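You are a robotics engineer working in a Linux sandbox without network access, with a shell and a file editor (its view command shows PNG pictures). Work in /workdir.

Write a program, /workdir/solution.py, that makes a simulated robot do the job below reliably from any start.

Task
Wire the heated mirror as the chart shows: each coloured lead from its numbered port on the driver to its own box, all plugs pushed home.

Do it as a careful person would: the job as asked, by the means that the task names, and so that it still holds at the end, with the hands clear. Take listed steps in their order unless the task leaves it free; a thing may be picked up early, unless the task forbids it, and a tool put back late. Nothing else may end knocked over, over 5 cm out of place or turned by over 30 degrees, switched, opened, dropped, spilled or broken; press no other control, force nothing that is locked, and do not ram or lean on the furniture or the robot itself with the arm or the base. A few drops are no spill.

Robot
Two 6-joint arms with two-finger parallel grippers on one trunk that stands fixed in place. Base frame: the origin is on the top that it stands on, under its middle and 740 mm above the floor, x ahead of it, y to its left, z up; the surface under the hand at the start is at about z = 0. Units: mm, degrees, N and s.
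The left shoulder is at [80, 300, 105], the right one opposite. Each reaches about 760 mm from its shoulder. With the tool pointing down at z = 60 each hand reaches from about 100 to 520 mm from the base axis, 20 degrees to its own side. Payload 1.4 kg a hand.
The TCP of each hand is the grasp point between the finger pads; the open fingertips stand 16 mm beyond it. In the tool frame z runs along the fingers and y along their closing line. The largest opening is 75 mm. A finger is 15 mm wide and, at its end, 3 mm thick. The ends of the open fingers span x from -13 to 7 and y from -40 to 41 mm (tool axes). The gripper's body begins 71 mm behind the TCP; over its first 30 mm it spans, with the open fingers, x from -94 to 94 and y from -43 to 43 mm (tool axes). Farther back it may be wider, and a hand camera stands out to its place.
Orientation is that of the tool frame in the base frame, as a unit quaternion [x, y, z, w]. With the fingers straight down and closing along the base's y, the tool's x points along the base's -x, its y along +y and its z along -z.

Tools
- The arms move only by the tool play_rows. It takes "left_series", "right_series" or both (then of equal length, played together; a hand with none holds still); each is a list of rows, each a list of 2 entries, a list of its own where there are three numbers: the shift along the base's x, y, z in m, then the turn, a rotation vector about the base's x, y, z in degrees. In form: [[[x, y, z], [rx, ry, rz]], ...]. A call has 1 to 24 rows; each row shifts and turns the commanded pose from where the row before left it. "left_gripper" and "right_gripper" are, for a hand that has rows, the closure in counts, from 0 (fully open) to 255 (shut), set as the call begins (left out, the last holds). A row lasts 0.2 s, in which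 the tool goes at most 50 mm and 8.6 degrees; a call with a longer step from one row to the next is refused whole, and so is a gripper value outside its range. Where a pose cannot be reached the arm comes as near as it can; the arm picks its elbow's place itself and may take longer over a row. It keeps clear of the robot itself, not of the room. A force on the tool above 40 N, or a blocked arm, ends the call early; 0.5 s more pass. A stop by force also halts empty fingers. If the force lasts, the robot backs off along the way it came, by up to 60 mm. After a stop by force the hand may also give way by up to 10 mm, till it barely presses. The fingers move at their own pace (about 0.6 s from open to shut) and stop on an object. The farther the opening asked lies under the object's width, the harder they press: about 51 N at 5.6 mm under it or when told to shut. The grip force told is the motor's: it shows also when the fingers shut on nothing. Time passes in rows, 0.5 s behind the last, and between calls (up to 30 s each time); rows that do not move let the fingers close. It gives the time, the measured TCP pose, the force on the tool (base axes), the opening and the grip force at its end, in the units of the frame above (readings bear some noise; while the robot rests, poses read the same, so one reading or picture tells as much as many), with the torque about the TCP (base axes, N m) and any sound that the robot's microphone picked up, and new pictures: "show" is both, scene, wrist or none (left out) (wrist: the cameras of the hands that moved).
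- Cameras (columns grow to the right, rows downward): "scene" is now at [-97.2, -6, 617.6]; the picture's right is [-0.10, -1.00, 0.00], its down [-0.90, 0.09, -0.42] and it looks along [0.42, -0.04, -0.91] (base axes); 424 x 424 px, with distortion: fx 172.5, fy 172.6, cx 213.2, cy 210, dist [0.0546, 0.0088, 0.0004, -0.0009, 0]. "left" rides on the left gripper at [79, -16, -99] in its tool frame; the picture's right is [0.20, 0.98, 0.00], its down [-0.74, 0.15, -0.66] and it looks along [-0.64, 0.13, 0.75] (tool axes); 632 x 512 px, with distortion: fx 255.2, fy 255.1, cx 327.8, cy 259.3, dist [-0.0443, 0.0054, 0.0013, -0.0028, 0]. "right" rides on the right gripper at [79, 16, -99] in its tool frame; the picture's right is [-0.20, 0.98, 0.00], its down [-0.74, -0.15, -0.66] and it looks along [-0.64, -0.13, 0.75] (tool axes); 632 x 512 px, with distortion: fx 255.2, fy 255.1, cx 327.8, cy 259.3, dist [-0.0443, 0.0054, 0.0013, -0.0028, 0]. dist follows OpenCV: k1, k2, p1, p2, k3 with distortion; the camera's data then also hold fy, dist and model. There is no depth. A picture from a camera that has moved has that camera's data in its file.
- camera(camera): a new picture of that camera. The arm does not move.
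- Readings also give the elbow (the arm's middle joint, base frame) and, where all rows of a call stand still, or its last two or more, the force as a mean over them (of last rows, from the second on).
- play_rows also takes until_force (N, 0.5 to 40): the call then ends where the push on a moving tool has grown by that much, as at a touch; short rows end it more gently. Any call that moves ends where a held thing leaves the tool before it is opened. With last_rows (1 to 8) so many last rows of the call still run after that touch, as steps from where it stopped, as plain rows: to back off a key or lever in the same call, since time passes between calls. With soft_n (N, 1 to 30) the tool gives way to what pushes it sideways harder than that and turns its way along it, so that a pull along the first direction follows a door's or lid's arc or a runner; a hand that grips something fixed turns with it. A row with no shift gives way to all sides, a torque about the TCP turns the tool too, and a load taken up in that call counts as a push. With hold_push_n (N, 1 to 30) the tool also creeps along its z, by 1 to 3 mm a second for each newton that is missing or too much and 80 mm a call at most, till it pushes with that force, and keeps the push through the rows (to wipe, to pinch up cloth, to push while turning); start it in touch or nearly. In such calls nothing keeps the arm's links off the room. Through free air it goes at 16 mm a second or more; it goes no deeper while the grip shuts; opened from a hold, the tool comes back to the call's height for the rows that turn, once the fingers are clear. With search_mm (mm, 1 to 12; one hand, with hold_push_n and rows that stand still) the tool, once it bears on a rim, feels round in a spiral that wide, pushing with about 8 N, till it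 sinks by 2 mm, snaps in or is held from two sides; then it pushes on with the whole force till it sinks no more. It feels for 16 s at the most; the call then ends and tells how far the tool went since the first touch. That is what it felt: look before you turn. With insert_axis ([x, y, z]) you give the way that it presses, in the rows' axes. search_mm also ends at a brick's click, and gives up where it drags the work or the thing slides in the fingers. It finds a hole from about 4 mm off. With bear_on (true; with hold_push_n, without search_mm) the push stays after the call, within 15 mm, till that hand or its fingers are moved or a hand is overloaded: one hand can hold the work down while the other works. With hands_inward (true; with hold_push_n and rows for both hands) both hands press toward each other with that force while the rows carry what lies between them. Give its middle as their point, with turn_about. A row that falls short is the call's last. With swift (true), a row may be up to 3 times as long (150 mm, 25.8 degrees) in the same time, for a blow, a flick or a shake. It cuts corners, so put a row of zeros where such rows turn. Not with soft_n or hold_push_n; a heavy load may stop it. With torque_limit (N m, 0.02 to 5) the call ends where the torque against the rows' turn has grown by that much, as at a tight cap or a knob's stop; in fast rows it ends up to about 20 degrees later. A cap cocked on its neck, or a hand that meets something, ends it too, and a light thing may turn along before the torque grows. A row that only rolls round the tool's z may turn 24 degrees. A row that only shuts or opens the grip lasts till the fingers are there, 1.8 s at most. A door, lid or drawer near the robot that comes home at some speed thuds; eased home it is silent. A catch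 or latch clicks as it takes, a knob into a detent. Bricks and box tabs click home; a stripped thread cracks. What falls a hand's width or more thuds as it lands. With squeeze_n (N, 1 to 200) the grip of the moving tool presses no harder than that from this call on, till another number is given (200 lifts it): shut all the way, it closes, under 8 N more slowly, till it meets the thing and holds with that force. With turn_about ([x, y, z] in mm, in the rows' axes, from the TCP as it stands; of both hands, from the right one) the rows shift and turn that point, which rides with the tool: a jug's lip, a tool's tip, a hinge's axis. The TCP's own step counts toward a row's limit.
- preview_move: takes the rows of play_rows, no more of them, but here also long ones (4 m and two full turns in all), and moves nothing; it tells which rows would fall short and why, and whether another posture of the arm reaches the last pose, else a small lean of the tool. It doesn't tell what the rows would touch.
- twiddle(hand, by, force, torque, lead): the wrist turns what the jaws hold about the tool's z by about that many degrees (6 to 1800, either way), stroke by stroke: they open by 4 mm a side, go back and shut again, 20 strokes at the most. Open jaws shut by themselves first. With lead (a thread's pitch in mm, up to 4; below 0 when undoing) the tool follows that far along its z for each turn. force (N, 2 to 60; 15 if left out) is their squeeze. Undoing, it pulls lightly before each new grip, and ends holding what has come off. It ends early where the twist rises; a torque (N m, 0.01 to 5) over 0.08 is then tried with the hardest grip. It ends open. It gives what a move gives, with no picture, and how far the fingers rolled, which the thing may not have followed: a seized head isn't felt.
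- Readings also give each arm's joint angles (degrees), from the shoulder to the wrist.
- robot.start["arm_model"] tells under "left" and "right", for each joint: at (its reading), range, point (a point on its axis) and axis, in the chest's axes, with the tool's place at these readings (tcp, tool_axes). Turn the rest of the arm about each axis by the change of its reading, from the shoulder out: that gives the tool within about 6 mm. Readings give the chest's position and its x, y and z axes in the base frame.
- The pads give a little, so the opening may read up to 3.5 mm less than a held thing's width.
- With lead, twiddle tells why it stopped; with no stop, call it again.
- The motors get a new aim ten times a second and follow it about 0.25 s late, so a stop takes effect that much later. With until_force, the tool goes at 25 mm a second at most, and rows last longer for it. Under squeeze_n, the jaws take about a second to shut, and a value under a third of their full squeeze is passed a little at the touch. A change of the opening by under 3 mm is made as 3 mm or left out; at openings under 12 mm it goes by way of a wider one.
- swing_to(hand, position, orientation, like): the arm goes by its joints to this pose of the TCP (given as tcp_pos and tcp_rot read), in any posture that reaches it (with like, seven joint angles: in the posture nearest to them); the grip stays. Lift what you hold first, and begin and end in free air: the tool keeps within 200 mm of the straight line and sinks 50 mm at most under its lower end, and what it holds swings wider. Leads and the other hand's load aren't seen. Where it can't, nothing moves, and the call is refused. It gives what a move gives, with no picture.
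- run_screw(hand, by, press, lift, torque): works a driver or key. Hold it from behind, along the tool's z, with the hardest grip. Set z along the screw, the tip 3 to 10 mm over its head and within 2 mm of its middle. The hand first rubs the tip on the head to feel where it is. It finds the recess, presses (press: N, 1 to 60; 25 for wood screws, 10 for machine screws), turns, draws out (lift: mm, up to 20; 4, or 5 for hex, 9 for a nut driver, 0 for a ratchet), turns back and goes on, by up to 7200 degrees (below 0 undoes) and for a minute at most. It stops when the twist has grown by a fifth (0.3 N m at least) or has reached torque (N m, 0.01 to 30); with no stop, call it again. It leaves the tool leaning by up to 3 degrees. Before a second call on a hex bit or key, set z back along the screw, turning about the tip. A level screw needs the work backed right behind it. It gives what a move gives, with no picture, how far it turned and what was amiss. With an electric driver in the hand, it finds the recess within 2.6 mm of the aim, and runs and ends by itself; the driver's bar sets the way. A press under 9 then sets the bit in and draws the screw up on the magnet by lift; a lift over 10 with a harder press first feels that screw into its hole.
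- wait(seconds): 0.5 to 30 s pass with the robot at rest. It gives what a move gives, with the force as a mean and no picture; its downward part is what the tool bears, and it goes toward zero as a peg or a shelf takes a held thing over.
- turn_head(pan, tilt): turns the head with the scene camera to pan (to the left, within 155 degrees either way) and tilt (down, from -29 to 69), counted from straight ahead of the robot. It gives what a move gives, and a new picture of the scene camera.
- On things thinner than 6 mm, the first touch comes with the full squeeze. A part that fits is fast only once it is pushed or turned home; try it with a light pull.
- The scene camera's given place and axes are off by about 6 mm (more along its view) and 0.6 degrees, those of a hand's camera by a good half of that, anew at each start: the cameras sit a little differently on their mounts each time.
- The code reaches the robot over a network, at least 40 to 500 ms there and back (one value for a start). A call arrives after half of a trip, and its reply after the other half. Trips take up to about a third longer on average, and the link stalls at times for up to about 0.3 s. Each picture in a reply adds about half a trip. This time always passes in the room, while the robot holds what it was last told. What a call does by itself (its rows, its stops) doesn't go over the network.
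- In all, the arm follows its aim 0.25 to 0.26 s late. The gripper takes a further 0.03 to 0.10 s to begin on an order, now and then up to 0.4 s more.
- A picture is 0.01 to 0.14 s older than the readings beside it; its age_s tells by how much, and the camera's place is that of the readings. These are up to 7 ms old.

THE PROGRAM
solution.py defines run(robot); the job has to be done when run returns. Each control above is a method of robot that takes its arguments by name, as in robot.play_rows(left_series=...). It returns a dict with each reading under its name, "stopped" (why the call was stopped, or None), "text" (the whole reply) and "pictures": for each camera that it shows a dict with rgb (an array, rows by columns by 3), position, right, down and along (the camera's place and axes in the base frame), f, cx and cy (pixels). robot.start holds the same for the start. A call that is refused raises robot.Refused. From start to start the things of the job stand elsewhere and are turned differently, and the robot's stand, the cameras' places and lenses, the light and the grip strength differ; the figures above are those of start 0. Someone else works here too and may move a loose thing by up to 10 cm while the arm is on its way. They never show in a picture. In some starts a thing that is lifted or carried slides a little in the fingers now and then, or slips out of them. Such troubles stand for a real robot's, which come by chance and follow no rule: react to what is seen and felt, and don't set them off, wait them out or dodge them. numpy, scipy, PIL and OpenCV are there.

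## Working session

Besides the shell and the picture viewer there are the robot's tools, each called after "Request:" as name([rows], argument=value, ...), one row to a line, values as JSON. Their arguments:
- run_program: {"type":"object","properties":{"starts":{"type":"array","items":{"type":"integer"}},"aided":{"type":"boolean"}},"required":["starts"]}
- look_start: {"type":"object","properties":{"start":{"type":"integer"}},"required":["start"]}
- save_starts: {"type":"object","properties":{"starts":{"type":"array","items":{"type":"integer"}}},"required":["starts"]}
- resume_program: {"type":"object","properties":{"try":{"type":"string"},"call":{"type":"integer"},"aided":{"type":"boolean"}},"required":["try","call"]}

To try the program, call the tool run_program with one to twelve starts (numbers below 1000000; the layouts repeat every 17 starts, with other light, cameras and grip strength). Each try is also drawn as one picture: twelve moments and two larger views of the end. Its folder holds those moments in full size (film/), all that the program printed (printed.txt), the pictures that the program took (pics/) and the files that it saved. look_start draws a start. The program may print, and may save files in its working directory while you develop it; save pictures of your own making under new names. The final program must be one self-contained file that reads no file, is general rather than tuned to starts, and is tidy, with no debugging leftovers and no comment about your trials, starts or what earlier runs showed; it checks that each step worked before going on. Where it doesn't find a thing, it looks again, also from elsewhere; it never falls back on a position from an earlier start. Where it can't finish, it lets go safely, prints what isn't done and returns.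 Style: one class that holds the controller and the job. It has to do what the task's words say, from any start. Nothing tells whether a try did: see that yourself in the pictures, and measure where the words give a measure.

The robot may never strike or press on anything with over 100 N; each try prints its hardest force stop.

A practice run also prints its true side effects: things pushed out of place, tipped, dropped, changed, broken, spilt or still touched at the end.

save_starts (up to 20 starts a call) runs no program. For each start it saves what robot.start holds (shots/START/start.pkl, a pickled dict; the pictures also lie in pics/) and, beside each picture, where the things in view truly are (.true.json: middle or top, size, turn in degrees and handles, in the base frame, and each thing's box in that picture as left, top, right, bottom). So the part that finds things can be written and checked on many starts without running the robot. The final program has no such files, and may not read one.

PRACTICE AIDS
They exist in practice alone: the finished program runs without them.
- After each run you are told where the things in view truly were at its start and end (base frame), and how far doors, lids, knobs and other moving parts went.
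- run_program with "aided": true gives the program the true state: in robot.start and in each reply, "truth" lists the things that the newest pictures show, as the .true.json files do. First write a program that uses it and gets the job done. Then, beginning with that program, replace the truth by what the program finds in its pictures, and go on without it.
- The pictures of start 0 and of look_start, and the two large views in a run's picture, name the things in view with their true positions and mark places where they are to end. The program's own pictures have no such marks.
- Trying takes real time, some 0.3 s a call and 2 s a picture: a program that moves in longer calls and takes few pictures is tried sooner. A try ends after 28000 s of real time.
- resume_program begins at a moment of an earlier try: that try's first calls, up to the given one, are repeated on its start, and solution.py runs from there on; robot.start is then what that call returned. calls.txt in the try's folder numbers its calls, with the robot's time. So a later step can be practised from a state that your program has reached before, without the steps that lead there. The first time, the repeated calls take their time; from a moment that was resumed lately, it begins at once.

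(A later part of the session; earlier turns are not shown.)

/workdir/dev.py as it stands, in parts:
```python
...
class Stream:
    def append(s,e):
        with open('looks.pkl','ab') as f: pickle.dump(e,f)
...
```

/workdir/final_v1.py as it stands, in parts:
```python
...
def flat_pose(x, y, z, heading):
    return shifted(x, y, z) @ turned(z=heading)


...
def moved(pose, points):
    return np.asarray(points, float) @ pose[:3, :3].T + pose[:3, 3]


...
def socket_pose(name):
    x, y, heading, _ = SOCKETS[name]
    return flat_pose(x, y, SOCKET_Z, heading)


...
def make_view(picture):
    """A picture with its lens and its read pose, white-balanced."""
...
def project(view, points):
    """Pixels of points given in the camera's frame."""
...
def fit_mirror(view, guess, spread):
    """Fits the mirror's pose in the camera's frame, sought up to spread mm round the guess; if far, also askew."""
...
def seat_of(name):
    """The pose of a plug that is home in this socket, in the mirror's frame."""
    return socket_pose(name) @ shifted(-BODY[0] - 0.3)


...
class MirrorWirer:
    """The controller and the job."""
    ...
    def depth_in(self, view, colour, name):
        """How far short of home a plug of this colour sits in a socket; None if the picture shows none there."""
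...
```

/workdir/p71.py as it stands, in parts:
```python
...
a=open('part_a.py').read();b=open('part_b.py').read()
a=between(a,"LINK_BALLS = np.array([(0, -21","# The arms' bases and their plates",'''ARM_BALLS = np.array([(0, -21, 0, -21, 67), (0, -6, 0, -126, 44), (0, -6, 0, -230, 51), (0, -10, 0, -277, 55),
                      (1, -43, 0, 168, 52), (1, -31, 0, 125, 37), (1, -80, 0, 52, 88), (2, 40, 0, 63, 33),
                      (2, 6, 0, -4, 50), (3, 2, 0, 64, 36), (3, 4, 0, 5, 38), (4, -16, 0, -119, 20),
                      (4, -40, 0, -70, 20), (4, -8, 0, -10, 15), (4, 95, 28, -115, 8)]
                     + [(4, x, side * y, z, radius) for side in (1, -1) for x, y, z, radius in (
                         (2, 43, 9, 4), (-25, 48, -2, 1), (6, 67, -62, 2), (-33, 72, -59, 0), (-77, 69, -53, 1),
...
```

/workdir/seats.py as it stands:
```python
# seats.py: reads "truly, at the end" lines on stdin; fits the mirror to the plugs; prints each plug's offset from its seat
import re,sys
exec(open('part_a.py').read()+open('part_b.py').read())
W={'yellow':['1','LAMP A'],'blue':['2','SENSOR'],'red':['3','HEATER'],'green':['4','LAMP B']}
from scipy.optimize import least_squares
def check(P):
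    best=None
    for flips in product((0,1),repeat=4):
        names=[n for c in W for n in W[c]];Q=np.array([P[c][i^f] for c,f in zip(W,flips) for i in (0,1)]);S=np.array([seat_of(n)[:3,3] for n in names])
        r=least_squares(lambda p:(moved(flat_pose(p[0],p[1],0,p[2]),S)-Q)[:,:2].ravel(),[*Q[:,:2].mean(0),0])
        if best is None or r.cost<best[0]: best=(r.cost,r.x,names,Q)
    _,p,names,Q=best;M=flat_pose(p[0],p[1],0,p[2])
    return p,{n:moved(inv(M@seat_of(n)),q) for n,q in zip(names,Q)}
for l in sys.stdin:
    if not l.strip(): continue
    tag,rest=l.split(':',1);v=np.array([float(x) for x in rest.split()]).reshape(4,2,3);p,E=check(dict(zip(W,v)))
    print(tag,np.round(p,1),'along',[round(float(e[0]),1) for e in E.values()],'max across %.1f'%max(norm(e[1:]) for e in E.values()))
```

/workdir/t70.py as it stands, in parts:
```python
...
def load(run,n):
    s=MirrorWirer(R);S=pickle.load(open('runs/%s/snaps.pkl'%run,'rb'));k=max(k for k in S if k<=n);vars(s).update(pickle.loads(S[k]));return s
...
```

Request:
run_program(starts=[204,206,208,215,217,213,211,210,220,218,214,209], aided=false)

```text
start 204: the program ran to its end; ended at 1333 s after 734 calls; force stops 1, the hardest at 40 N; side effects: none; picture: runs/044_start204/film.png
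truly, at the start (base frame, mm): yellow lead middle [384.0, -384.0, 11.0]; yellow plug middle [262.0, -372.0, 15.0], turned -86.0 degrees; yellow plug middle [265.0, -414.0, 15.0], turned -86.0 degrees; blue lead middle [352.0, 390.0, 11.0]; blue plug middle [230.0, 365.0, 15.0], turned -88.0 degrees; red lead middle [390.0, -468.0, 11.0]; red plug middle [268.0, -456.0, 15.0], turned -86.0 degrees; red plug middle [271.0, -498.0, 15.0], turned -86.0 degrees; green lead middle [355.0, 306.0, 11.0]; green plug middle [234.0, 323.0, 15.0], turned -88.0 degrees; green plug middle [235.0, 281.0, 15.0], turned -88.0 degrees; lead board middle [324.0, 347.0, 4.0], turned -88.0 degrees; cable board middle [357.0, -429.0, 4.0], turned -86.0 degrees; wiring chart middle [612.0, 290.0, 133.0], turned -92.0 degrees; heated mirror middle [288.0, -26.0, 27.0], turned -101.0 degrees; folded green t-shirt middle [615.0, -499.0, 10.0], turned -1.0 degrees
truly, at the end (base frame, mm): yellow lead middle [270.0, 114.0, 34.0]; yellow plug middle [365.0, 23.0, 34.0], turned 79.0 degrees; yellow plug middle [384.0, 113.0, 34.0], turned 78.0 degrees; blue lead middle [213.0, 17.0, 26.0]; blue plug middle [183.0, -124.0, 34.0], turned -11.0 degrees; blue plug middle [358.0, -18.0, 34.0], turned 78.0 degrees; red lead middle [209.0, -38.0, 23.0]; red plug middle [348.0, -59.0, 34.0], turned 78.0 degrees; red plug middle [230.0, 104.0, 34.0], turned 168.0 degrees; green lead middle [219.0, -107.0, 22.0]; green plug middle [323.0, -191.0, 34.0], turned 78.0 degrees; green plug middle [339.0, -101.0, 34.0], turned 78.0 degrees; cable board middle [357.0, -428.0, 4.0], turned -86.0 degrees; lead board middle [324.0, 347.0, 4.0], turned -88.0 degrees
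All plugs are home.

start 206: the program ran to its end; ended at 1331 s after 740 calls; force stops 0; side effects: none; picture: runs/044_start206/film.png
truly, at the start (base frame, mm): yellow lead middle [371.0, -308.0, 11.0]; yellow plug middle [250.0, -287.0, 15.0], turned -90.0 degrees; yellow plug middle [250.0, -329.0, 15.0], turned -90.0 degrees; blue lead middle [379.0, 544.0, 11.0]; blue plug middle [263.0, 590.0, 15.0], turned -102.0 degrees; blue plug middle [254.0, 549.0, 15.0], turned -102.0 degrees; red lead middle [371.0, -392.0, 11.0]; red plug middle [251.0, -371.0, 15.0], turned -90.0 degrees; red plug middle [251.0, -413.0, 15.0], turned -90.0 degrees; green lead middle [361.0, 462.0, 11.0]; green plug middle [248.0, 507.0, 15.0], turned -102.0 degrees; green plug middle [239.0, 466.0, 15.0], turned -102.0 degrees; cable board middle [341.0, -350.0, 4.0], turned -90.0 degrees; folded blue t-shirt middle [618.0, -347.0, 31.0], turned 1.0 degrees; lead board middle [341.0, 509.0, 4.0], turned -102.0 degrees; folded green t-shirt middle [615.0, -349.0, 10.0], turned -1.0 degrees
truly, at the end (base frame, mm): yellow lead middle [245.0, 124.0, 34.0]; yellow plug middle [358.0, 76.0, 34.0], turned 85.0 degrees; yellow plug middle [367.0, 167.0, 34.0], turned 86.0 degrees; blue lead middle [217.0, 51.0, 34.0]; blue plug middle [196.0, -93.0, 34.0], turned -5.0 degrees; blue plug middle [357.0, 34.0, 34.0], turned 86.0 degrees; red lead middle [208.0, -5.0, 21.0]; red plug middle [352.0, -8.0, 34.0], turned 86.0 degrees; red plug middle [214.0, 140.0, 34.0], turned 175.0 degrees; green lead middle [229.0, -84.0, 38.0]; green plug middle [342.0, -142.0, 34.0], turned 85.0 degrees; green plug middle [348.0, -50.0, 34.0], turned 86.0 degrees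; lead board middle [341.0, 509.0, 4.0], turned -102.0 degrees; cable board middle [341.0, -350.0, 4.0], turned -90.0 degrees
All plugs are home.

start 208: the program ran to its end; ended at 1750 s after 1144 calls; force stops 0; side effects: none; picture: runs/044_start208/film.png
truly, at the start (base frame, mm): yellow lead middle [378.0, -224.0, 11.0]; yellow plug middle [259.0, -196.0, 15.0], turned -93.0 degrees; yellow plug middle [256.0, -238.0, 15.0], turned -93.0 degrees; blue lead middle [391.0, 544.0, 11.0]; blue plug middle [267.0, 548.0, 15.0], turned -82.0 degrees; blue plug middle [273.0, 506.0, 15.0], turned -82.0 degrees; red lead middle [374.0, -307.0, 11.0]; red plug middle [254.0, -280.0, 15.0], turned -93.0 degrees; red plug middle [252.0, -322.0, 15.0], turned -93.0 degrees; green lead middle [403.0, 461.0, 11.0]; green plug middle [281.0, 465.0, 15.0], turned -82.0 degrees; green plug middle [287.0, 423.0, 15.0], turned -82.0 degrees; cable board middle [346.0, -264.0, 4.0], turned -93.0 degrees; lead board middle [368.0, 498.0, 4.0], turned -82.0 degrees; folded blue t-shirt middle [618.0, -297.0, 31.0], turned 1.0 degrees; folded green t-shirt middle [615.0, -299.0, 10.0], turned -1.0 degrees
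truly, at the end (base frame, mm): yellow lead middle [264.0, 291.0, 38.0]; yellow plug middle [382.0, 242.0, 34.0], turned 91.0 degrees; yellow plug middle [383.0, 334.0, 34.0], turned 91.0 degrees; blue lead middle [240.0, 199.0, 21.0]; blue plug middle [239.0, 58.0, 34.0], turned 1.0 degrees; blue plug middle [386.0, 200.0, 34.0], turned 91.0 degrees; red lead middle [237.0, 150.0, 34.0]; red plug middle [385.0, 158.0, 34.0], turned 92.0 degrees; red plug middle [233.0, 291.0, 34.0], turned -179.0 degrees; green lead middle [275.0, 94.0, 22.0]; green plug middle [390.0, 24.0, 33.0], turned 91.0 degrees; green plug middle [386.0, 116.0, 34.0], turned 91.0 degrees; lead board middle [368.0, 498.0, 4.0], turned -82.0 degrees; cable board middle [346.0, -264.0, 4.0], turned -93.0 degrees
Setback: the arms have no room to push
All plugs are home.

start 215: the program ran to its end; ended at 1423 s after 900 calls; force stops 0; side effects: none; picture: runs/044_start215/film.png
truly, at the start (base frame, mm): yellow lead middle [357.0, -476.0, 11.0]; yellow plug middle [235.0, -461.0, 15.0], turned -87.0 degrees; yellow plug middle [238.0, -503.0, 15.0], turned -87.0 degrees; blue lead middle [404.0, 265.0, 11.0]; blue plug middle [281.0, 288.0, 15.0], turned -91.0 degrees; blue plug middle [281.0, 246.0, 15.0], turned -91.0 degrees; red lead middle [361.0, -560.0, 11.0]; red plug middle [240.0, -545.0, 15.0], turned -87.0 degrees; red plug middle [242.0, -587.0, 15.0], turned -87.0 degrees; green lead middle [403.0, 181.0, 11.0]; green plug middle [283.0, 204.0, 15.0], turned -91.0 degrees; green plug middle [282.0, 162.0, 15.0], turned -91.0 degrees; lead board middle [374.0, 224.0, 4.0], turned -91.0 degrees; heated mirror middle [319.0, -152.0, 27.0],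 turned -86.0 degrees; wiring chart middle [630.0, 195.0, 133.0], turned -90.0 degrees; small red t-shirt middle [612.0, -190.0, 22.0], its own corners (two of the hem, then the upper outer ends) [[561.0, -213.0, 3.0], [616.0, -184.0, 2.0], [644.0, -252.0, 1.0], [568.0, -75.0, 2.0]], the middle of its top edge [657.0, -155.0, 2.0], 22% lying open
truly, at the end (base frame, mm): yellow lead middle [259.0, -51.0, 32.0]; yellow plug middle [378.0, -85.0, 34.0], turned 94.0 degrees; yellow plug middle [374.0, 7.0, 34.0], turned 94.0 degrees; blue lead middle [244.0, -133.0, 23.0]; blue plug middle [242.0, -275.0, 34.0], turned 4.0 degrees; blue plug middle [383.0, -126.0, 34.0], turned 94.0 degrees; red lead middle [247.0, -168.0, 29.0]; red plug middle [383.0, -168.0, 34.0], turned 94.0 degrees; red plug middle [227.0, -42.0, 34.0], turned -178.0 degrees; green lead middle [272.0, -260.0, 37.0]; green plug middle [394.0, -302.0, 34.0], turned 93.0 degrees; green plug middle [387.0, -210.0, 34.0], turned 94.0 degrees; cable board middle [332.0, -522.0, 4.0], turned -87.0 degrees; lead board middle [374.0, 224.0, 4.0], turned -91.0 degrees
All plugs are home.

start 217: the program ran to its end; ended at 1166 s after 730 calls; force stops 0; side effects: none; picture: runs/044_start217/film.png
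truly, at the start (base frame, mm): yellow lead middle [328.0, -247.0, 11.0]; yellow plug middle [213.0, -203.0, 15.0], turned -101.0 degrees; yellow plug middle [205.0, -244.0, 15.0], turned -101.0 degrees; blue lead middle [342.0, 496.0, 11.0]; blue plug middle [226.0, 539.0, 15.0], turned -101.0 degrees; blue plug middle [218.0, 498.0, 15.0], turned -101.0 degrees; red lead middle [312.0, -329.0, 11.0]; red plug middle [197.0, -285.0, 15.0], turned -101.0 degrees; red plug middle [189.0, -327.0, 15.0], turned -101.0 degrees; green lead middle [327.0, 413.0, 11.0]; cable board middle [290.0, -282.0, 4.0], turned -101.0 degrees; folded blue t-shirt middle [568.0, -347.0, 31.0], turned 1.0 degrees; wiring chart middle [577.0, 413.0, 133.0], turned -89.0 degrees; folded green t-shirt middle [565.0, -349.0, 10.0], turned -1.0 degrees; lead board middle [305.0, 460.0, 4.0], turned -101.0 degrees; heated mirror middle [279.0, 69.0, 27.0], turned -93.0 degrees
truly, at the end (base frame, mm): yellow lead middle [230.0, 175.0, 35.0]; yellow plug middle [345.0, 130.0, 34.0], turned 87.0 degrees; yellow plug middle [351.0, 221.0, 34.0], turned 88.0 degrees; blue lead middle [202.0, 104.0, 33.0]; blue plug middle [189.0, -44.0, 34.0], turned -2.0 degrees; blue plug middle [345.0, 88.0, 34.0], turned 88.0 degrees; red lead middle [200.0, 48.0, 25.0]; red plug middle [342.0, 46.0, 34.0], turned 87.0 degrees; red plug middle [199.0, 189.0, 34.0], turned 177.0 degrees; green lead middle [223.0, -38.0, 32.0]; green plug middle [337.0, -88.0, 34.0], turned 88.0 degrees; green plug middle [340.0, 4.0, 34.0], turned 87.0 degrees; lead board middle [305.0, 460.0, 4.0], turned -101.0 degrees; cable board middle [290.0, -282.0, 4.0], turned -101.0 degrees
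All plugs are home.

start 213: the program ran to its end; ended at 1471 s after 953 calls; force stops 0; side effects: none; picture: runs/044_start213/film.png
truly, at the start (base frame, mm): yellow lead middle [372.0, -124.0, 11.0]; yellow plug middle [249.0, -123.0, 15.0], turned -80.0 degrees; yellow plug middle [256.0, -165.0, 15.0], turned -80.0 degrees; blue lead middle [346.0, 632.0, 11.0]; blue plug middle [226.0, 597.0, 15.0], turned -64.0 degrees; blue plug middle [244.0, 559.0, 15.0], turned -64.0 degrees; red lead middle [386.0, -206.0, 11.0]; red plug middle [263.0, -206.0, 15.0], turned -80.0 degrees; red plug middle [270.0, -247.0, 15.0], turned -80.0 degrees; green lead middle [383.0, 556.0, 11.0]; green plug middle [265.0, 522.0, 15.0], turned -64.0 degrees; green plug middle [283.0, 485.0, 15.0], turned -64.0 degrees; heated mirror middle [303.0, 167.0, 27.0], turned -87.0 degrees; cable board middle [349.0, -170.0, 4.0], turned -80.0 degrees; folded blue t-shirt middle [618.0, -247.0, 31.0], turned 1.0 degrees; folded green t-shirt middle [615.0, -249.0, 10.0], turned -1.0 degrees
truly, at the end (base frame, mm): yellow lead middle [246.0, 266.0, 33.0]; yellow plug middle [364.0, 234.0, 34.0], turned 92.0 degrees; yellow plug middle [362.0, 325.0, 33.0], turned 93.0 degrees; blue lead middle [238.0, 197.0, 27.0]; blue plug middle [224.0, 46.0, 34.0], turned 3.0 degrees; blue plug middle [368.0, 191.0, 34.0], turned 93.0 degrees; red lead middle [252.0, 217.0, 21.0]; red plug middle [368.0, 150.0, 34.0], turned 92.0 degrees; red plug middle [213.0, 279.0, 34.0], turned -179.0 degrees; green lead middle [265.0, 26.0, 23.0]; green plug middle [375.0, 16.0, 34.0], turned -87.0 degrees; green plug middle [370.0, 107.0, 34.0], turned 94.0 degrees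; lead board middle [337.0, 581.0, 4.0], turned -64.0 degrees; heated mirror middle [303.0, 168.0, 27.0], turned -87.0 degrees
Setback: the left arm cannot reach its goal
Setback: the left arm cannot reach its goal
All plugs are home.

start 211: the program ran to its end; ended at 1342 s after 833 calls; force stops 1, the hardest at 40 N; side effects: none; picture: runs/044_start211/film.png
truly, at the start (base frame, mm): yellow lead middle [371.0, -537.0, 11.0]; yellow plug middle [248.0, -532.0, 15.0], turned -102.0 degrees; blue lead middle [383.0, 280.0, 11.0]; blue plug middle [260.0, 304.0, 15.0], turned -91.0 degrees; blue plug middle [259.0, 262.0, 15.0], turned -91.0 degrees; red lead middle [353.0, -619.0, 11.0]; red plug middle [239.0, -573.0, 15.0], turned -102.0 degrees; red plug middle [230.0, -614.0, 15.0], turned -102.0 degrees; green lead middle [381.0, 196.0, 11.0]; green plug middle [261.0, 219.0, 15.0], turned -91.0 degrees; green plug middle [260.0, 178.0, 15.0], turned -91.0 degrees; lead board middle [352.0, 239.0, 4.0], turned -91.0 degrees; heated mirror middle [318.0, -148.0, 27.0], turned -102.0 degrees; wiring chart middle [627.0, 197.0, 133.0], turned -87.0 degrees; small red t-shirt middle [612.0, -190.0, 22.0], its own corners (two of the hem, then the upper outer ends) [[561.0, -213.0, 3.0], [616.0, -184.0, 2.0], [644.0, -252.0, 1.0], [568.0, -75.0, 2.0]], the middle of its top edge [657.0, -155.0, 2.0], 22% lying open; cable board middle [332.0, -572.0, 4.0], turned -102.0 degrees
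truly, at the end (base frame, mm): yellow lead middle [288.0, -33.0, 37.0]; yellow plug middle [393.0, -98.0, 34.0], turned 78.0 degrees; yellow plug middle [413.0, -9.0, 33.0], turned 78.0 degrees; blue lead middle [236.0, -109.0, 20.0]; blue plug middle [210.0, -244.0, 34.0], turned -12.0 degrees; blue plug middle [386.0, -140.0, 34.0], turned 78.0 degrees; red lead middle [244.0, -142.0, 44.0]; red plug middle [375.0, -181.0, 34.0], turned 78.0 degrees; red plug middle [258.0, -16.0, 34.0], turned -11.0 degrees; green lead middle [245.0, -229.0, 31.0]; green plug middle [349.0, -312.0, 34.0], turned 77.0 degrees; green plug middle [367.0, -222.0, 34.0], turned 78.0 degrees; cable board middle [333.0, -572.0, 4.0], turned -102.0 degrees; lead board middle [352.0, 239.0, 4.0], turned -91.0 degrees
All plugs are home.

start 210: the program ran to its end; ended at 1780 s after 1067 calls; force stops 5, the hardest at 40 N; side effects: none; picture: runs/044_start210/film.png
truly, at the start (base frame, mm): yellow lead middle [338.0, -362.0, 11.0]; yellow plug middle [220.0, -329.0, 15.0], turned -96.0 degrees; yellow plug middle [216.0, -371.0, 15.0], turned -96.0 degrees; blue lead middle [324.0, 448.0, 11.0]; blue plug middle [201.0, 464.0, 15.0], turned -88.0 degrees; blue plug middle [202.0, 422.0, 15.0], turned -88.0 degrees; red lead middle [330.0, -445.0, 11.0]; red plug middle [211.0, -413.0, 15.0], turned -96.0 degrees; red plug middle [207.0, -454.0, 15.0], turned -96.0 degrees; green lead middle [328.0, 364.0, 11.0]; green plug middle [206.0, 380.0, 15.0], turned -88.0 degrees; green plug middle [208.0, 338.0, 15.0], turned -88.0 degrees; cable board middle [304.0, -401.0, 4.0], turned -96.0 degrees; lead board middle [296.0, 405.0, 4.0], turned -88.0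 degrees; wiring chart middle [561.0, 399.0, 133.0], turned -88.0 degrees; folded blue t-shirt middle [568.0, -397.0, 31.0], turned 1.0 degrees
truly, at the end (base frame, mm): yellow lead middle [289.0, 40.0, 34.0]; yellow plug middle [322.0, 47.0, 33.0], turned 82.0 degrees; yellow plug middle [339.0, 138.0, 34.0], turned -99.0 degrees; blue lead middle [180.0, 41.0, 26.0]; blue plug middle [145.0, -106.0, 34.0], turned -9.0 degrees; blue plug middle [315.0, 5.0, 35.0], turned 82.0 degrees; red lead middle [174.0, -12.0, 26.0]; red plug middle [308.0, -35.0, 34.0], turned 79.0 degrees; red plug middle [184.0, 124.0, 34.0], turned 170.0 degrees; green lead middle [182.0, -118.0, 34.0]; green plug middle [288.0, -168.0, 33.0], turned -172.0 degrees; green plug middle [301.0, -77.0, 34.0], turned 81.0 degrees; cable board middle [304.0, -401.0, 4.0], turned -96.0 degrees; lead board middle [296.0, 405.0, 4.0], turned -88.0 degrees
Setback: the right hand was held back, as by a cord
Setback: the left hand was stopped: stopped in row 8 (left hand): the force on the tool passed its limit at 40 N (the readings are from after the stop); the commanded pose is now the measured one
All plugs are home.

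start 220: the program ran to its end; ended at 1166 s after 714 calls; force stops 0; side effects: none; picture: runs/044_start220/film.png
truly, at the start (base frame, mm): yellow lead middle [385.0, -179.0, 11.0]; yellow plug middle [263.0, -167.0, 15.0], turned -86.0 degrees; yellow plug middle [266.0, -209.0, 15.0], turned -86.0 degrees; blue lead middle [409.0, 498.0, 11.0]; blue plug middle [287.0, 523.0, 15.0], turned -92.0 degrees; blue plug middle [285.0, 481.0, 15.0], turned -92.0 degrees; red lead middle [391.0, -263.0, 11.0]; red plug middle [269.0, -251.0, 15.0], turned -86.0 degrees; red plug middle [272.0, -293.0, 15.0], turned -86.0 degrees; green lead middle [406.0, 414.0, 11.0]; green plug middle [286.0, 439.0, 15.0], turned -92.0 degrees; green plug middle [284.0, 397.0, 15.0], turned -92.0 degrees; cable board middle [358.0, -224.0, 4.0], turned -86.0 degrees; lead board middle [377.0, 457.0, 4.0], turned -92.0 degrees; folded blue t-shirt middle [618.0, -297.0, 31.0], turned 1.0 degrees; folded green t-shirt middle [615.0, -299.0, 10.0], turned -1.0 degrees
truly, at the end (base frame, mm): yellow lead middle [228.0, 212.0, 20.0]; yellow plug middle [342.0, 185.0, 34.0], turned 90.0 degrees; yellow plug middle [344.0, 276.0, 34.0], turned 91.0 degrees; blue lead middle [201.0, 133.0, 27.0]; blue plug middle [194.0, 3.0, 34.0], turned -180.0 degrees; blue plug middle [345.0, 143.0, 34.0], turned 90.0 degrees; red lead middle [209.0, 101.0, 33.0]; red plug middle [342.0, 101.0, 34.0], turned 90.0 degrees; red plug middle [193.0, 237.0, 33.0], turned 180.0 degrees; green lead middle [234.0, 37.0, 22.0]; green plug middle [344.0, -34.0, 33.0], turned 91.0 degrees; green plug middle [342.0, 58.0, 34.0], turned 90.0 degrees; lead board middle [378.0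, 457.0, 4.0], turned -92.0 degrees; cable board middle [358.0, -224.0, 4.0], turned -86.0 degrees
Setback: something keeps the fingers from the yellow plug
All plugs are home.

start 218: the program ran to its end; ended at 1392 s after 860 calls; force stops 0; side effects: none; picture: runs/044_start218/film.png
truly, at the start (base frame, mm): yellow lead middle [355.0, -545.0, 11.0]; yellow plug middle [235.0, -571.0, 15.0], turned -68.0 degrees; yellow plug middle [251.0, -609.0, 15.0], turned -68.0 degrees; blue lead middle [399.0, 247.0, 11.0]; blue plug middle [276.0, 266.0, 15.0], turned -89.0 degrees; blue plug middle [277.0, 224.0, 15.0], turned -89.0 degrees; red lead middle [386.0, -623.0, 11.0]; red plug middle [266.0, -648.0, 15.0], turned -68.0 degrees; red plug middle [282.0, -687.0, 15.0], turned -68.0 degrees; green lead middle [401.0, 163.0, 11.0]; green plug middle [280.0, 182.0, 15.0], turned -89.0 degrees; green plug middle [281.0, 140.0, 15.0], turned -89.0 degrees; lead board middle [370.0, 205.0, 4.0], turned -89.0 degrees; heated mirror middle [317.0, -199.0, 27.0], turned -87.0 degrees; small red t-shirt middle [612.0, -190.0, 22.0], its own corners (two of the hem, then the upper outer ends) [[561.0, -213.0, 3.0], [616.0, -184.0, 2.0], [644.0, -252.0, 1.0], [568.0, -75.0, 2.0]], the middle of its top edge [657.0, -155.0, 2.0], 22% lying open; wiring chart middle [631.0, 155.0, 133.0], turned -89.0 degrees
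truly, at the end (base frame, mm): yellow lead middle [287.0, -86.0, 31.0]; yellow plug middle [381.0, -132.0, 34.0], turned 95.0 degrees; yellow plug middle [375.0, -41.0, 34.0], turned 98.0 degrees; blue lead middle [242.0, -183.0, 21.0]; blue plug middle [249.0, -325.0, 34.0], turned 5.0 degrees; blue plug middle [387.0, -174.0, 34.0], turned 95.0 degrees; red lead middle [250.0, -217.0, 31.0]; red plug middle [388.0, -216.0, 34.0], turned 95.0 degrees; red plug middle [229.0, -93.0, 34.0], turned -170.0 degrees; green lead middle [278.0, -301.0, 31.0]; green plug middle [402.0, -349.0, 34.0], turned 94.0 degrees; green plug middle [392.0, -258.0, 34.0], turned 95.0 degrees; cable board middle [343.0, -595.0, 4.0], turned -68.0 degrees; lead board middle [370.0, 205.0, 4.0], turned -89.0 degrees; heated mirror middle [324.0, -201.0, 27.0], turned -85.0 degrees
Setback: the right hand did not arrive
Setback: the right arm cannot reach its goal
Setback: the right arm cannot reach its goal
Setback: the right arm cannot reach its goal
Setback: the right arm cannot reach its goal
All plugs are home.

start 214: the program ran to its end; ended at 1423 s after 882 calls; force stops 0; side effects: none; picture: runs/044_start214/film.png
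truly, at the start (base frame, mm): yellow lead middle [315.0, -308.0, 11.0]; yellow plug middle [192.0, -306.0, 15.0], turned -81.0 degrees; yellow plug middle [198.0, -347.0, 15.0], turned -81.0 degrees; blue lead middle [318.0, 442.0, 11.0]; blue plug middle [194.0, 447.0, 15.0], turned -83.0 degrees; blue plug middle [199.0, 405.0, 15.0], turned -83.0 degrees; red lead middle [328.0, -391.0, 11.0]; green lead middle [329.0, 359.0, 11.0]; green plug middle [207.0, 364.0, 15.0], turned -83.0 degrees; green plug middle [212.0, 322.0, 15.0], turned -83.0 degrees; lead board middle [294.0, 396.0, 4.0], turned -83.0 degrees; cable board middle [291.0, -354.0, 4.0], turned -81.0 degrees; folded blue t-shirt middle [568.0, -397.0, 31.0], turned 1.0 degrees; folded green t-shirt middle [565.0, -399.0, 10.0], turned -1.0 degrees; wiring chart middle [575.0, 400.0, 133.0], turned -91.0 degrees; heated mirror middle [233.0, -2.0, 27.0], turned -85.0 degrees
truly, at the end (base frame, mm): yellow lead middle [171.0, 88.0, 23.0]; yellow plug middle [291.0, 67.0, 34.0], turned 95.0 degrees; yellow plug middle [284.0, 158.0, 33.0], turned 96.0 degrees; blue lead middle [227.0, -32.0, 40.0]; blue plug middle [159.0, -127.0, 34.0], turned -176.0 degrees; blue plug middle [296.0, 25.0, 34.0], turned 95.0 degrees; red lead middle [151.0, -36.0, 21.0]; red plug middle [298.0, -17.0, 34.0], turned 96.0 degrees; red plug middle [138.0, 106.0, 34.0], turned -177.0 degrees; green lead middle [264.0, -179.0, 29.0]; green plug middle [312.0, -151.0, 34.0], turned -97.0 degrees; green plug middle [302.0, -59.0, 33.0], turned 95.0 degrees; lead board middle [294.0, 396.0, 4.0], turned -83.0 degrees; cable board middle [291.0, -354.0, 4.0], turned -81.0 degrees
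Setback: the right arm cannot reach its goal
Setback: the left hand was held back, as by a cord
All plugs are home.

start 209: the program ran to its end; ended at 1307 s after 830 calls; force stops 3, the hardest at 40 N; side effects: none; picture: runs/044_start209/film.png
truly, at the start (base frame, mm): yellow lead middle [360.0, -579.0, 11.0]; yellow plug middle [238.0, -578.0, 15.0], turned -81.0 degrees; yellow plug middle [244.0, -619.0, 15.0], turned -81.0 degrees; blue lead middle [396.0, 195.0, 11.0]; blue plug middle [282.0, 245.0, 15.0], turned -104.0 degrees; blue plug middle [272.0, 204.0, 15.0], turned -104.0 degrees; red lead middle [374.0, -662.0, 11.0]; red plug middle [251.0, -661.0, 15.0], turned -81.0 degrees; red plug middle [258.0, -702.0, 15.0], turned -81.0 degrees; green lead middle [376.0, 113.0, 11.0]; green plug middle [264.0, 163.0, 15.0], turned -104.0 degrees; green plug middle [254.0, 122.0, 15.0], turned -104.0 degrees; heated mirror middle [300.0, -220.0, 27.0], turned -101.0 degrees; lead board middle [357.0, 161.0, 4.0], turned -104.0 degrees; small red t-shirt middle [612.0, -190.0, 22.0], its own corners (two of the hem, then the upper outer ends) [[561.0, -213.0, 3.0], [616.0, -184.0, 2.0], [644.0, -252.0, 1.0], [568.0, -75.0, 2.0]], the middle of its top edge [657.0, -155.0, 2.0], 22% lying open; wiring chart middle [630.0, 162.0, 133.0], turned -90.0 degrees
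truly, at the end (base frame, mm): yellow lead middle [322.0, -173.0, 37.0]; yellow plug middle [375.0, -170.0, 33.0], turned 80.0 degrees; yellow plug middle [395.0, -82.0, 34.0], turned -98.0 degrees; blue lead middle [226.0, -176.0, 22.0]; blue plug middle [195.0, -319.0, 34.0], turned -11.0 degrees; blue plug middle [369.0, -211.0, 34.0], turned 78.0 degrees; red lead middle [226.0, -218.0, 43.0]; red plug middle [359.0, -253.0, 34.0], turned 79.0 degrees; red plug middle [240.0, -90.0, 34.0], turned -11.0 degrees; green lead middle [228.0, -311.0, 37.0]; green plug middle [335.0, -385.0, 34.0], turned 79.0 degrees; green plug middle [351.0, -294.0, 34.0], turned 79.0 degrees; cable board middle [337.0, -626.0, 4.0], turned -81.0 degrees; heated mirror middle [301.0, -220.0, 27.0], turned -101.0 degrees
All plugs are home.
```

```bash
cd /workdir; cmp solution.py final_v1.py && echo same; python3 seats.py <<'EOF'
204: 365 23 34 384 113 34 183 -124 34 358 -18 34 348 -59 34 230 104 34 323 -191 34 339 -101 34
206: 358 76 34 367 167 34 196 -93 34 357 34 34 352 -8 34 214 140 34 342 -142 34 348 -50 34
208: 382 242 34 383 334 34 239 58 34 386 200 34 385 158 34 233 291 34 390 24 33 386 116 34
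215: 378 -85 34 374 7 34 242 -275 34 383 -126 34 383 -168 34 227 -42 34 394 -302 34 387 -210 34
217: 345 130 34 351 221 34 189 -44 34 345 88 34 342 46 34 199 189 34 337 -88 34 340 4 34
213: 364 234 34 362 325 33 224 46 34 368 191 34 368 150 34 213 279 34 375 16 34 370 107 34
211: 393 -98 34 413 -9 33 210 -244 34 386 -140 34 375 -181 34 258 -16 34 349 -312 34 367 -222 34
210: 322 47 33 339 138 34 145 -106 34 315 5 35 308 -35 34 184 124 34 288 -168 33 301 -77 34
220: 342 185 34 344 276 34 194 3 34 345 143 34 342 101 34 193 237 33 344 -34 33 342 58 34
218: 381 -132 34 375 -41 34 249 -325 34 387 -174 34 388 -216 34 229 -93 34 402 -349 34 392 -258 34
214: 291 67 34 284 158 33 159 -127 34 296 25 34 298 -17 34 138 106 34 312 -151 34 302 -59 33
209: 375 -170 33 395 -82 34 195 -319 34 369 -211 34 359 -253 34 240 -90 34 335 -385 34 351 -294 34
EOF
ls runs/044_start210 runs/044_start210/film
```

```text
same
204 [289.9 -26.3 -11.4] along [0.4, -1.0, 1.7, 1.7, -0.0, 0.7, -0.6, -0.6] max across 1.2
206 [289.9  17.6  -4.4] along [-0.1, -0.4, 2.1, 2.3, 0.4, 1.0, -0.4, -1.4] max across 1.1
208 [321.1 177.2   1.5] along [-0.9, 0.2, 2.0, 1.8, -0.1, 0.8, -0.2, -0.7] max across 1.0
215 [ 319.1 -151.9    3.9] along [-0.3, -0.2, 2.0, 2.4, -0.9, 0.7, 0.3, -1.1] max across 1.2
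217 [279.1  69.4  -2.4] along [-0.2, -0.3, 1.6, 1.9, 0.3, 0.9, 0.1, -1.2] max across 1.1
213 [303.6 167.2   2.7] along [-0.1, -0.0, 1.9, 2.2, 0.0, 0.6, 0.0, -1.4] max across 1.3
211 [ 317.5 -147.2  -11.9] along [0.2, -0.7, 2.0, 1.6, -0.3, 1.0, 0.3, -1.0] max across 1.2
210 [248.7  -4.6  -9.4] along [0.4, -0.0, 0.3, 1.9, -0.0, 1.0, -0.0, -0.1] max across 2.1
220 [2.788e+02 1.210e+02 2.000e-01] along [-0.1, -0.0, 2.7, 2.6, -0.4, 1.0, -0.5, -1.0] max across 1.3
218 [ 323.6 -200.9    5.1] along [-0.2, -0.3, 2.1, 1.8, -0.6, 0.6, -0.4, -0.6] max across 1.1
214 [233.2  -2.2   5.2] along [0.4, -0.5, 1.5, 2.3, -0.3, 1.2, -0.2, -0.8] max across 1.2
209 [ 301.  -220.3  -11.1] along [-0.5, 0.0, 1.5, 2.0, -0.3, 1.0, -0.2, -0.7] max across 1.6
runs/044_start210:
calls.txt
film
film.png
pics
printed.txt
solution.py

runs/044_start210/film:
00_0s.png
01_42s.png
02_88s.png
03_170s.png
04_273s.png
05_424s.png
06_622s.png
07_778s.png
08_965s.png
09_1228s.png
10_1512s.png
11_1780s.png
```

View /workdir/runs/044_start210/film.png

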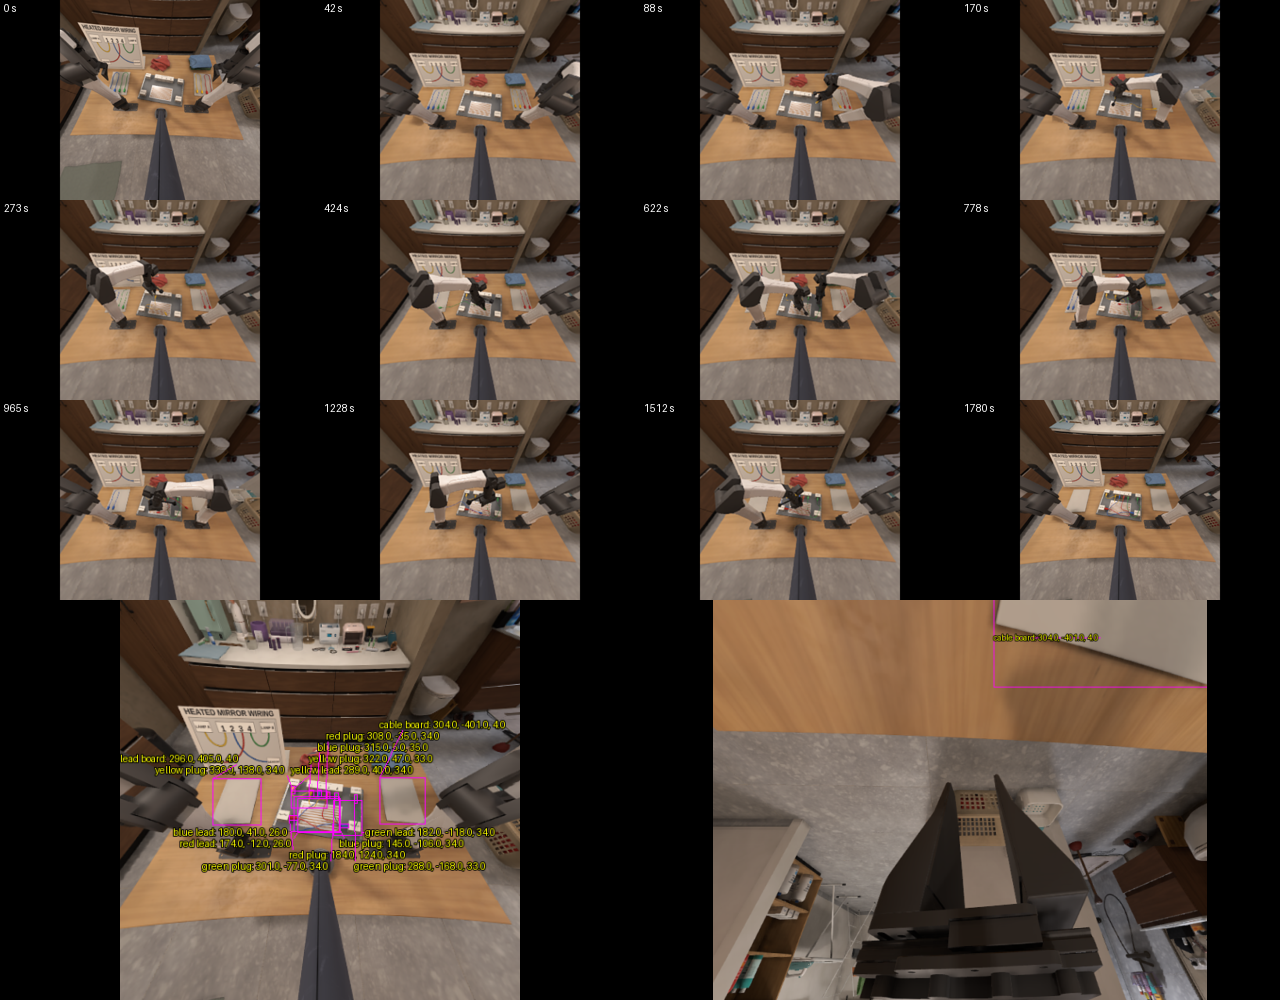

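```bash
cd /workdir && grep -n "depth" runs/043_start74/trace.txt | tail -14; awk '/INSERT blue .* 2 lean/,/SEATED 2/' runs/043_start74/trace.txt | grep -v "    look" | tail -16 | cut -c1-170; ls runs/044_start210/pics | grep png | tail -16; tail -30 runs/044_start210/calls.txt | tr '\n' ';'; cat runs/044_start210/pics/$(ls runs/044_start210/pics | grep json | tail -1)
```

```text
554:801 1223    depth green LAMP B 1.4
556:803 1225    depth green LAMP B 1.0
558:805 1227    depth green LAMP B 0.9
560:807 1230    depth blue SENSOR 2.6
562:809 1232    depth blue SENSOR -0.1
564:811 1234    depth blue SENSOR 0.1
566:813 1236    depth green 4 0.6
568:815 1238    depth red 3 -0.2
570:817 1240    depth blue 2 0.6
572:819 1242    depth yellow 1 -1.0
574:823 1254    depth red HEATER -0.4
576:825 1257    depth yellow LAMP A -0.7
576  904 INSERT blue left 0 2 lean -20 mirror [237.1  -9.9 -10.4] [(242, -6, 27, -100.0, 0)]
584  913    haul ok 7 maxlag 7
585  913    at [-39.6   1.5  39.1 -20.4   5.5  -2.5] true [-39.1   1.6  41. ] 84 held [-0.4  0.1  0.6  4.3]  
587  915    at [-35.5   0.7   2.9 -20.2   0.8   0. ] true [-34.9   1.3   4. ] 90 held [-0.7  0.1  0.9  6. ]  
589  916    at [-32.4  -0.7  -0.3 -20.1   1.2  -0.6] true [-32.6  -0.3   1. ] 90 held [-0.4  0.4  0.9  6.5]  
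593  925    braced right [  12.3 -158.9   15.7] tilt 1 calls 4
595  926    at [-21.1  -0.    1.8 -20.1   0.8  -0.4] true [-20.5  -0.2   3. ] 90 held [-0.3  0.5  0.9  6.1]  
597  927    at [-16.9   0.4   1.3 -20.4   0.9  -0.7] true [-16.5   0.5   3. ] 90 held [-0.8  0.4  1.2  5.3]  
600  934    push 14   
601  934    at [ -2.8  -0.1  -0.3 -20.2   0.9  -0.3] true [-2.2 -0.   1. ] 90 held [-0.5  0.4  1.2  4.7]  
603  940    push 20   
604  940    at [ -2.2  -0.1  -0.1 -20.    1.1  -0.2] true [-2.2 -0.   1. ] 90 held [-0.5  0.4  1.2  5. ]  
606  946 HEARD snap
606  946    push 26 snap  
606  946 SEATED 2 [237.3 -10.  -10.3]
950_left.png
952_left.png
957_left.png
959_left.png
961_left.png
963_left.png
965_left.png
971_left.png
973_left.png
978_left.png
980_left.png
982_left.png
984_left.png
992_left.png
994_left.png
999_left.png
1038 1722.7 s preview_move;1039 1727.8 s play_rows;1040 1728.0 s camera;1041 1729.6 s preview_move;1042 1734.7 s play_rows;1043 1734.9 s camera;1044 1738.1 s play_rows;1045 1742.8 s play_rows;1046 1744.1 s play_rows;1047 1746.8 s play_rows;1048 1747.0 s camera;1049 1749.5 s play_rows;1050 1749.7 s camera;1051 1751.6 s play_rows;1052 1751.8 s camera;1053 1754.1 s play_rows;1054 1754.3 s camera;1055 1756.2 s play_rows;1056 1756.4 s camera;1057 1758.2 s play_rows;1058 1758.4 s camera;1059 1760.3 s play_rows;1060 1760.5 s camera;1061 1766.3 s play_rows;1062 1767.5 s play_rows;1063 1772.8 s play_rows;1064 1773.0 s camera;1065 1775.3 s play_rows;1066 1775.5 s camera;1067 1780.3 s play_rows;{"position": [153.8, 82.4, 242.4], "right": [0.8, 0.5998, -0.0166], "down": [0.4517, -0.584, 0.6745], "along": [0.3949, -0.5471, -0.7381], "f": 255.2, "cx": 327.8, "cy": 259.3, "fy": 255.1, "dist": [-0.0443, 0.0054, 0.0013, -0.0028, 0], "model": "radial", "age_s": 0.034}
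```

```bash
cd /workdir && cat > t80.py <<'EOF'
# offline depth of each plug in the last pictures of an unaided try
import sys,glob,json,re
exec(open('final_v1.py').read())
from PIL import Image
np.set_printoptions(precision=1,suppress=True)
run,mx,my,mh,cnt=sys.argv[1],*map(float,sys.argv[2:5]),int(sys.argv[5])
W={'yellow':['1','LAMP A'],'blue':['2','SENSOR'],'red':['3','HEATER'],'green':['4','LAMP B']}
F=sorted([f for f in glob.glob('runs/%s/pics/*.png'%run) if 'scene' not in f],key=lambda f:int(re.findall(r'(\d+)_\w+\.png',f)[0]))[-cnt:]
M=flat_pose(mx,my,0,mh);crops=[]
for f in F:
    pic=json.load(open(f[:-3]+'json'));pic['rgb']=np.array(Image.open(f).convert('RGB'));v=make_view(pic)
    fit=fit_mirror(v,inv(v.pose)@M,39);v.camera=M@inv(fit.pose);me=SimpleNamespace(mirror=M);out={}
    for c in W:
        for n in W[c]:
            p=moved(fit.pose,seat_of(n)[:3,3]);u=project(v,p)
            if norm(p)<260 and 30<u[0]<600 and 30<u[1]<300:
                d=MirrorWirer.depth_in(me,v,c,n);out[n]=d if d is None else round(float(d),1)
                if n=='2':
                    u=project(v,moved(fit.pose,socket_pose(n)[:3,3])).astype(int)
                    crops.append(cv2.resize(cv2.getRectSubPix(pic['rgb'][...,::-1].copy(),(140,100),(float(u[0]),float(u[1]))),None,fx=4,fy=4,interpolation=cv2.INTER_CUBIC))
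    print(f[-16:],'%d %.2f'%(fit.good,fit.share),out)
crops=crops[-6:]+[np.zeros_like(crops[0])]*6
cv2.imwrite('v/a.png',np.vstack([np.hstack(crops[:3]),np.hstack(crops[3:6])]))
EOF
python3 t80.py 044_start210 248.7 -4.6 -9.4 9
```

```text
s/1112_right.png 274 0.81 {'3': 0.1, '4': 0.5, 'LAMP B': -0.3}
s/1114_right.png 280 0.67 {'SENSOR': 1.5, 'LAMP B': -1.0}
s/1116_right.png 290 0.75 {'SENSOR': -0.4, '4': -0.7, 'LAMP B': -0.1}
s/1118_right.png 260 0.77 {'2': 0.9, '3': 0.4, '4': 0.3, 'LAMP B': 0.6}
s/1120_right.png 253 0.74 {'1': None, '2': 1.2, '3': -0.2, '4': -0.3}
s/1122_right.png 204 0.74 {'1': 0.3, '2': 1.0, '3': -0.3, '4': -0.0}
s/1124_right.png 149 0.72 {'1': 0.2, '2': 0.9, '3': 0.2, 'HEATER': -1.1}
cs/1129_left.png 314 0.79 {'HEATER': -0.1}
cs/1131_left.png 273 0.88 {'1': 0.0, 'LAMP A': -0.8, '2': 1.1}
```

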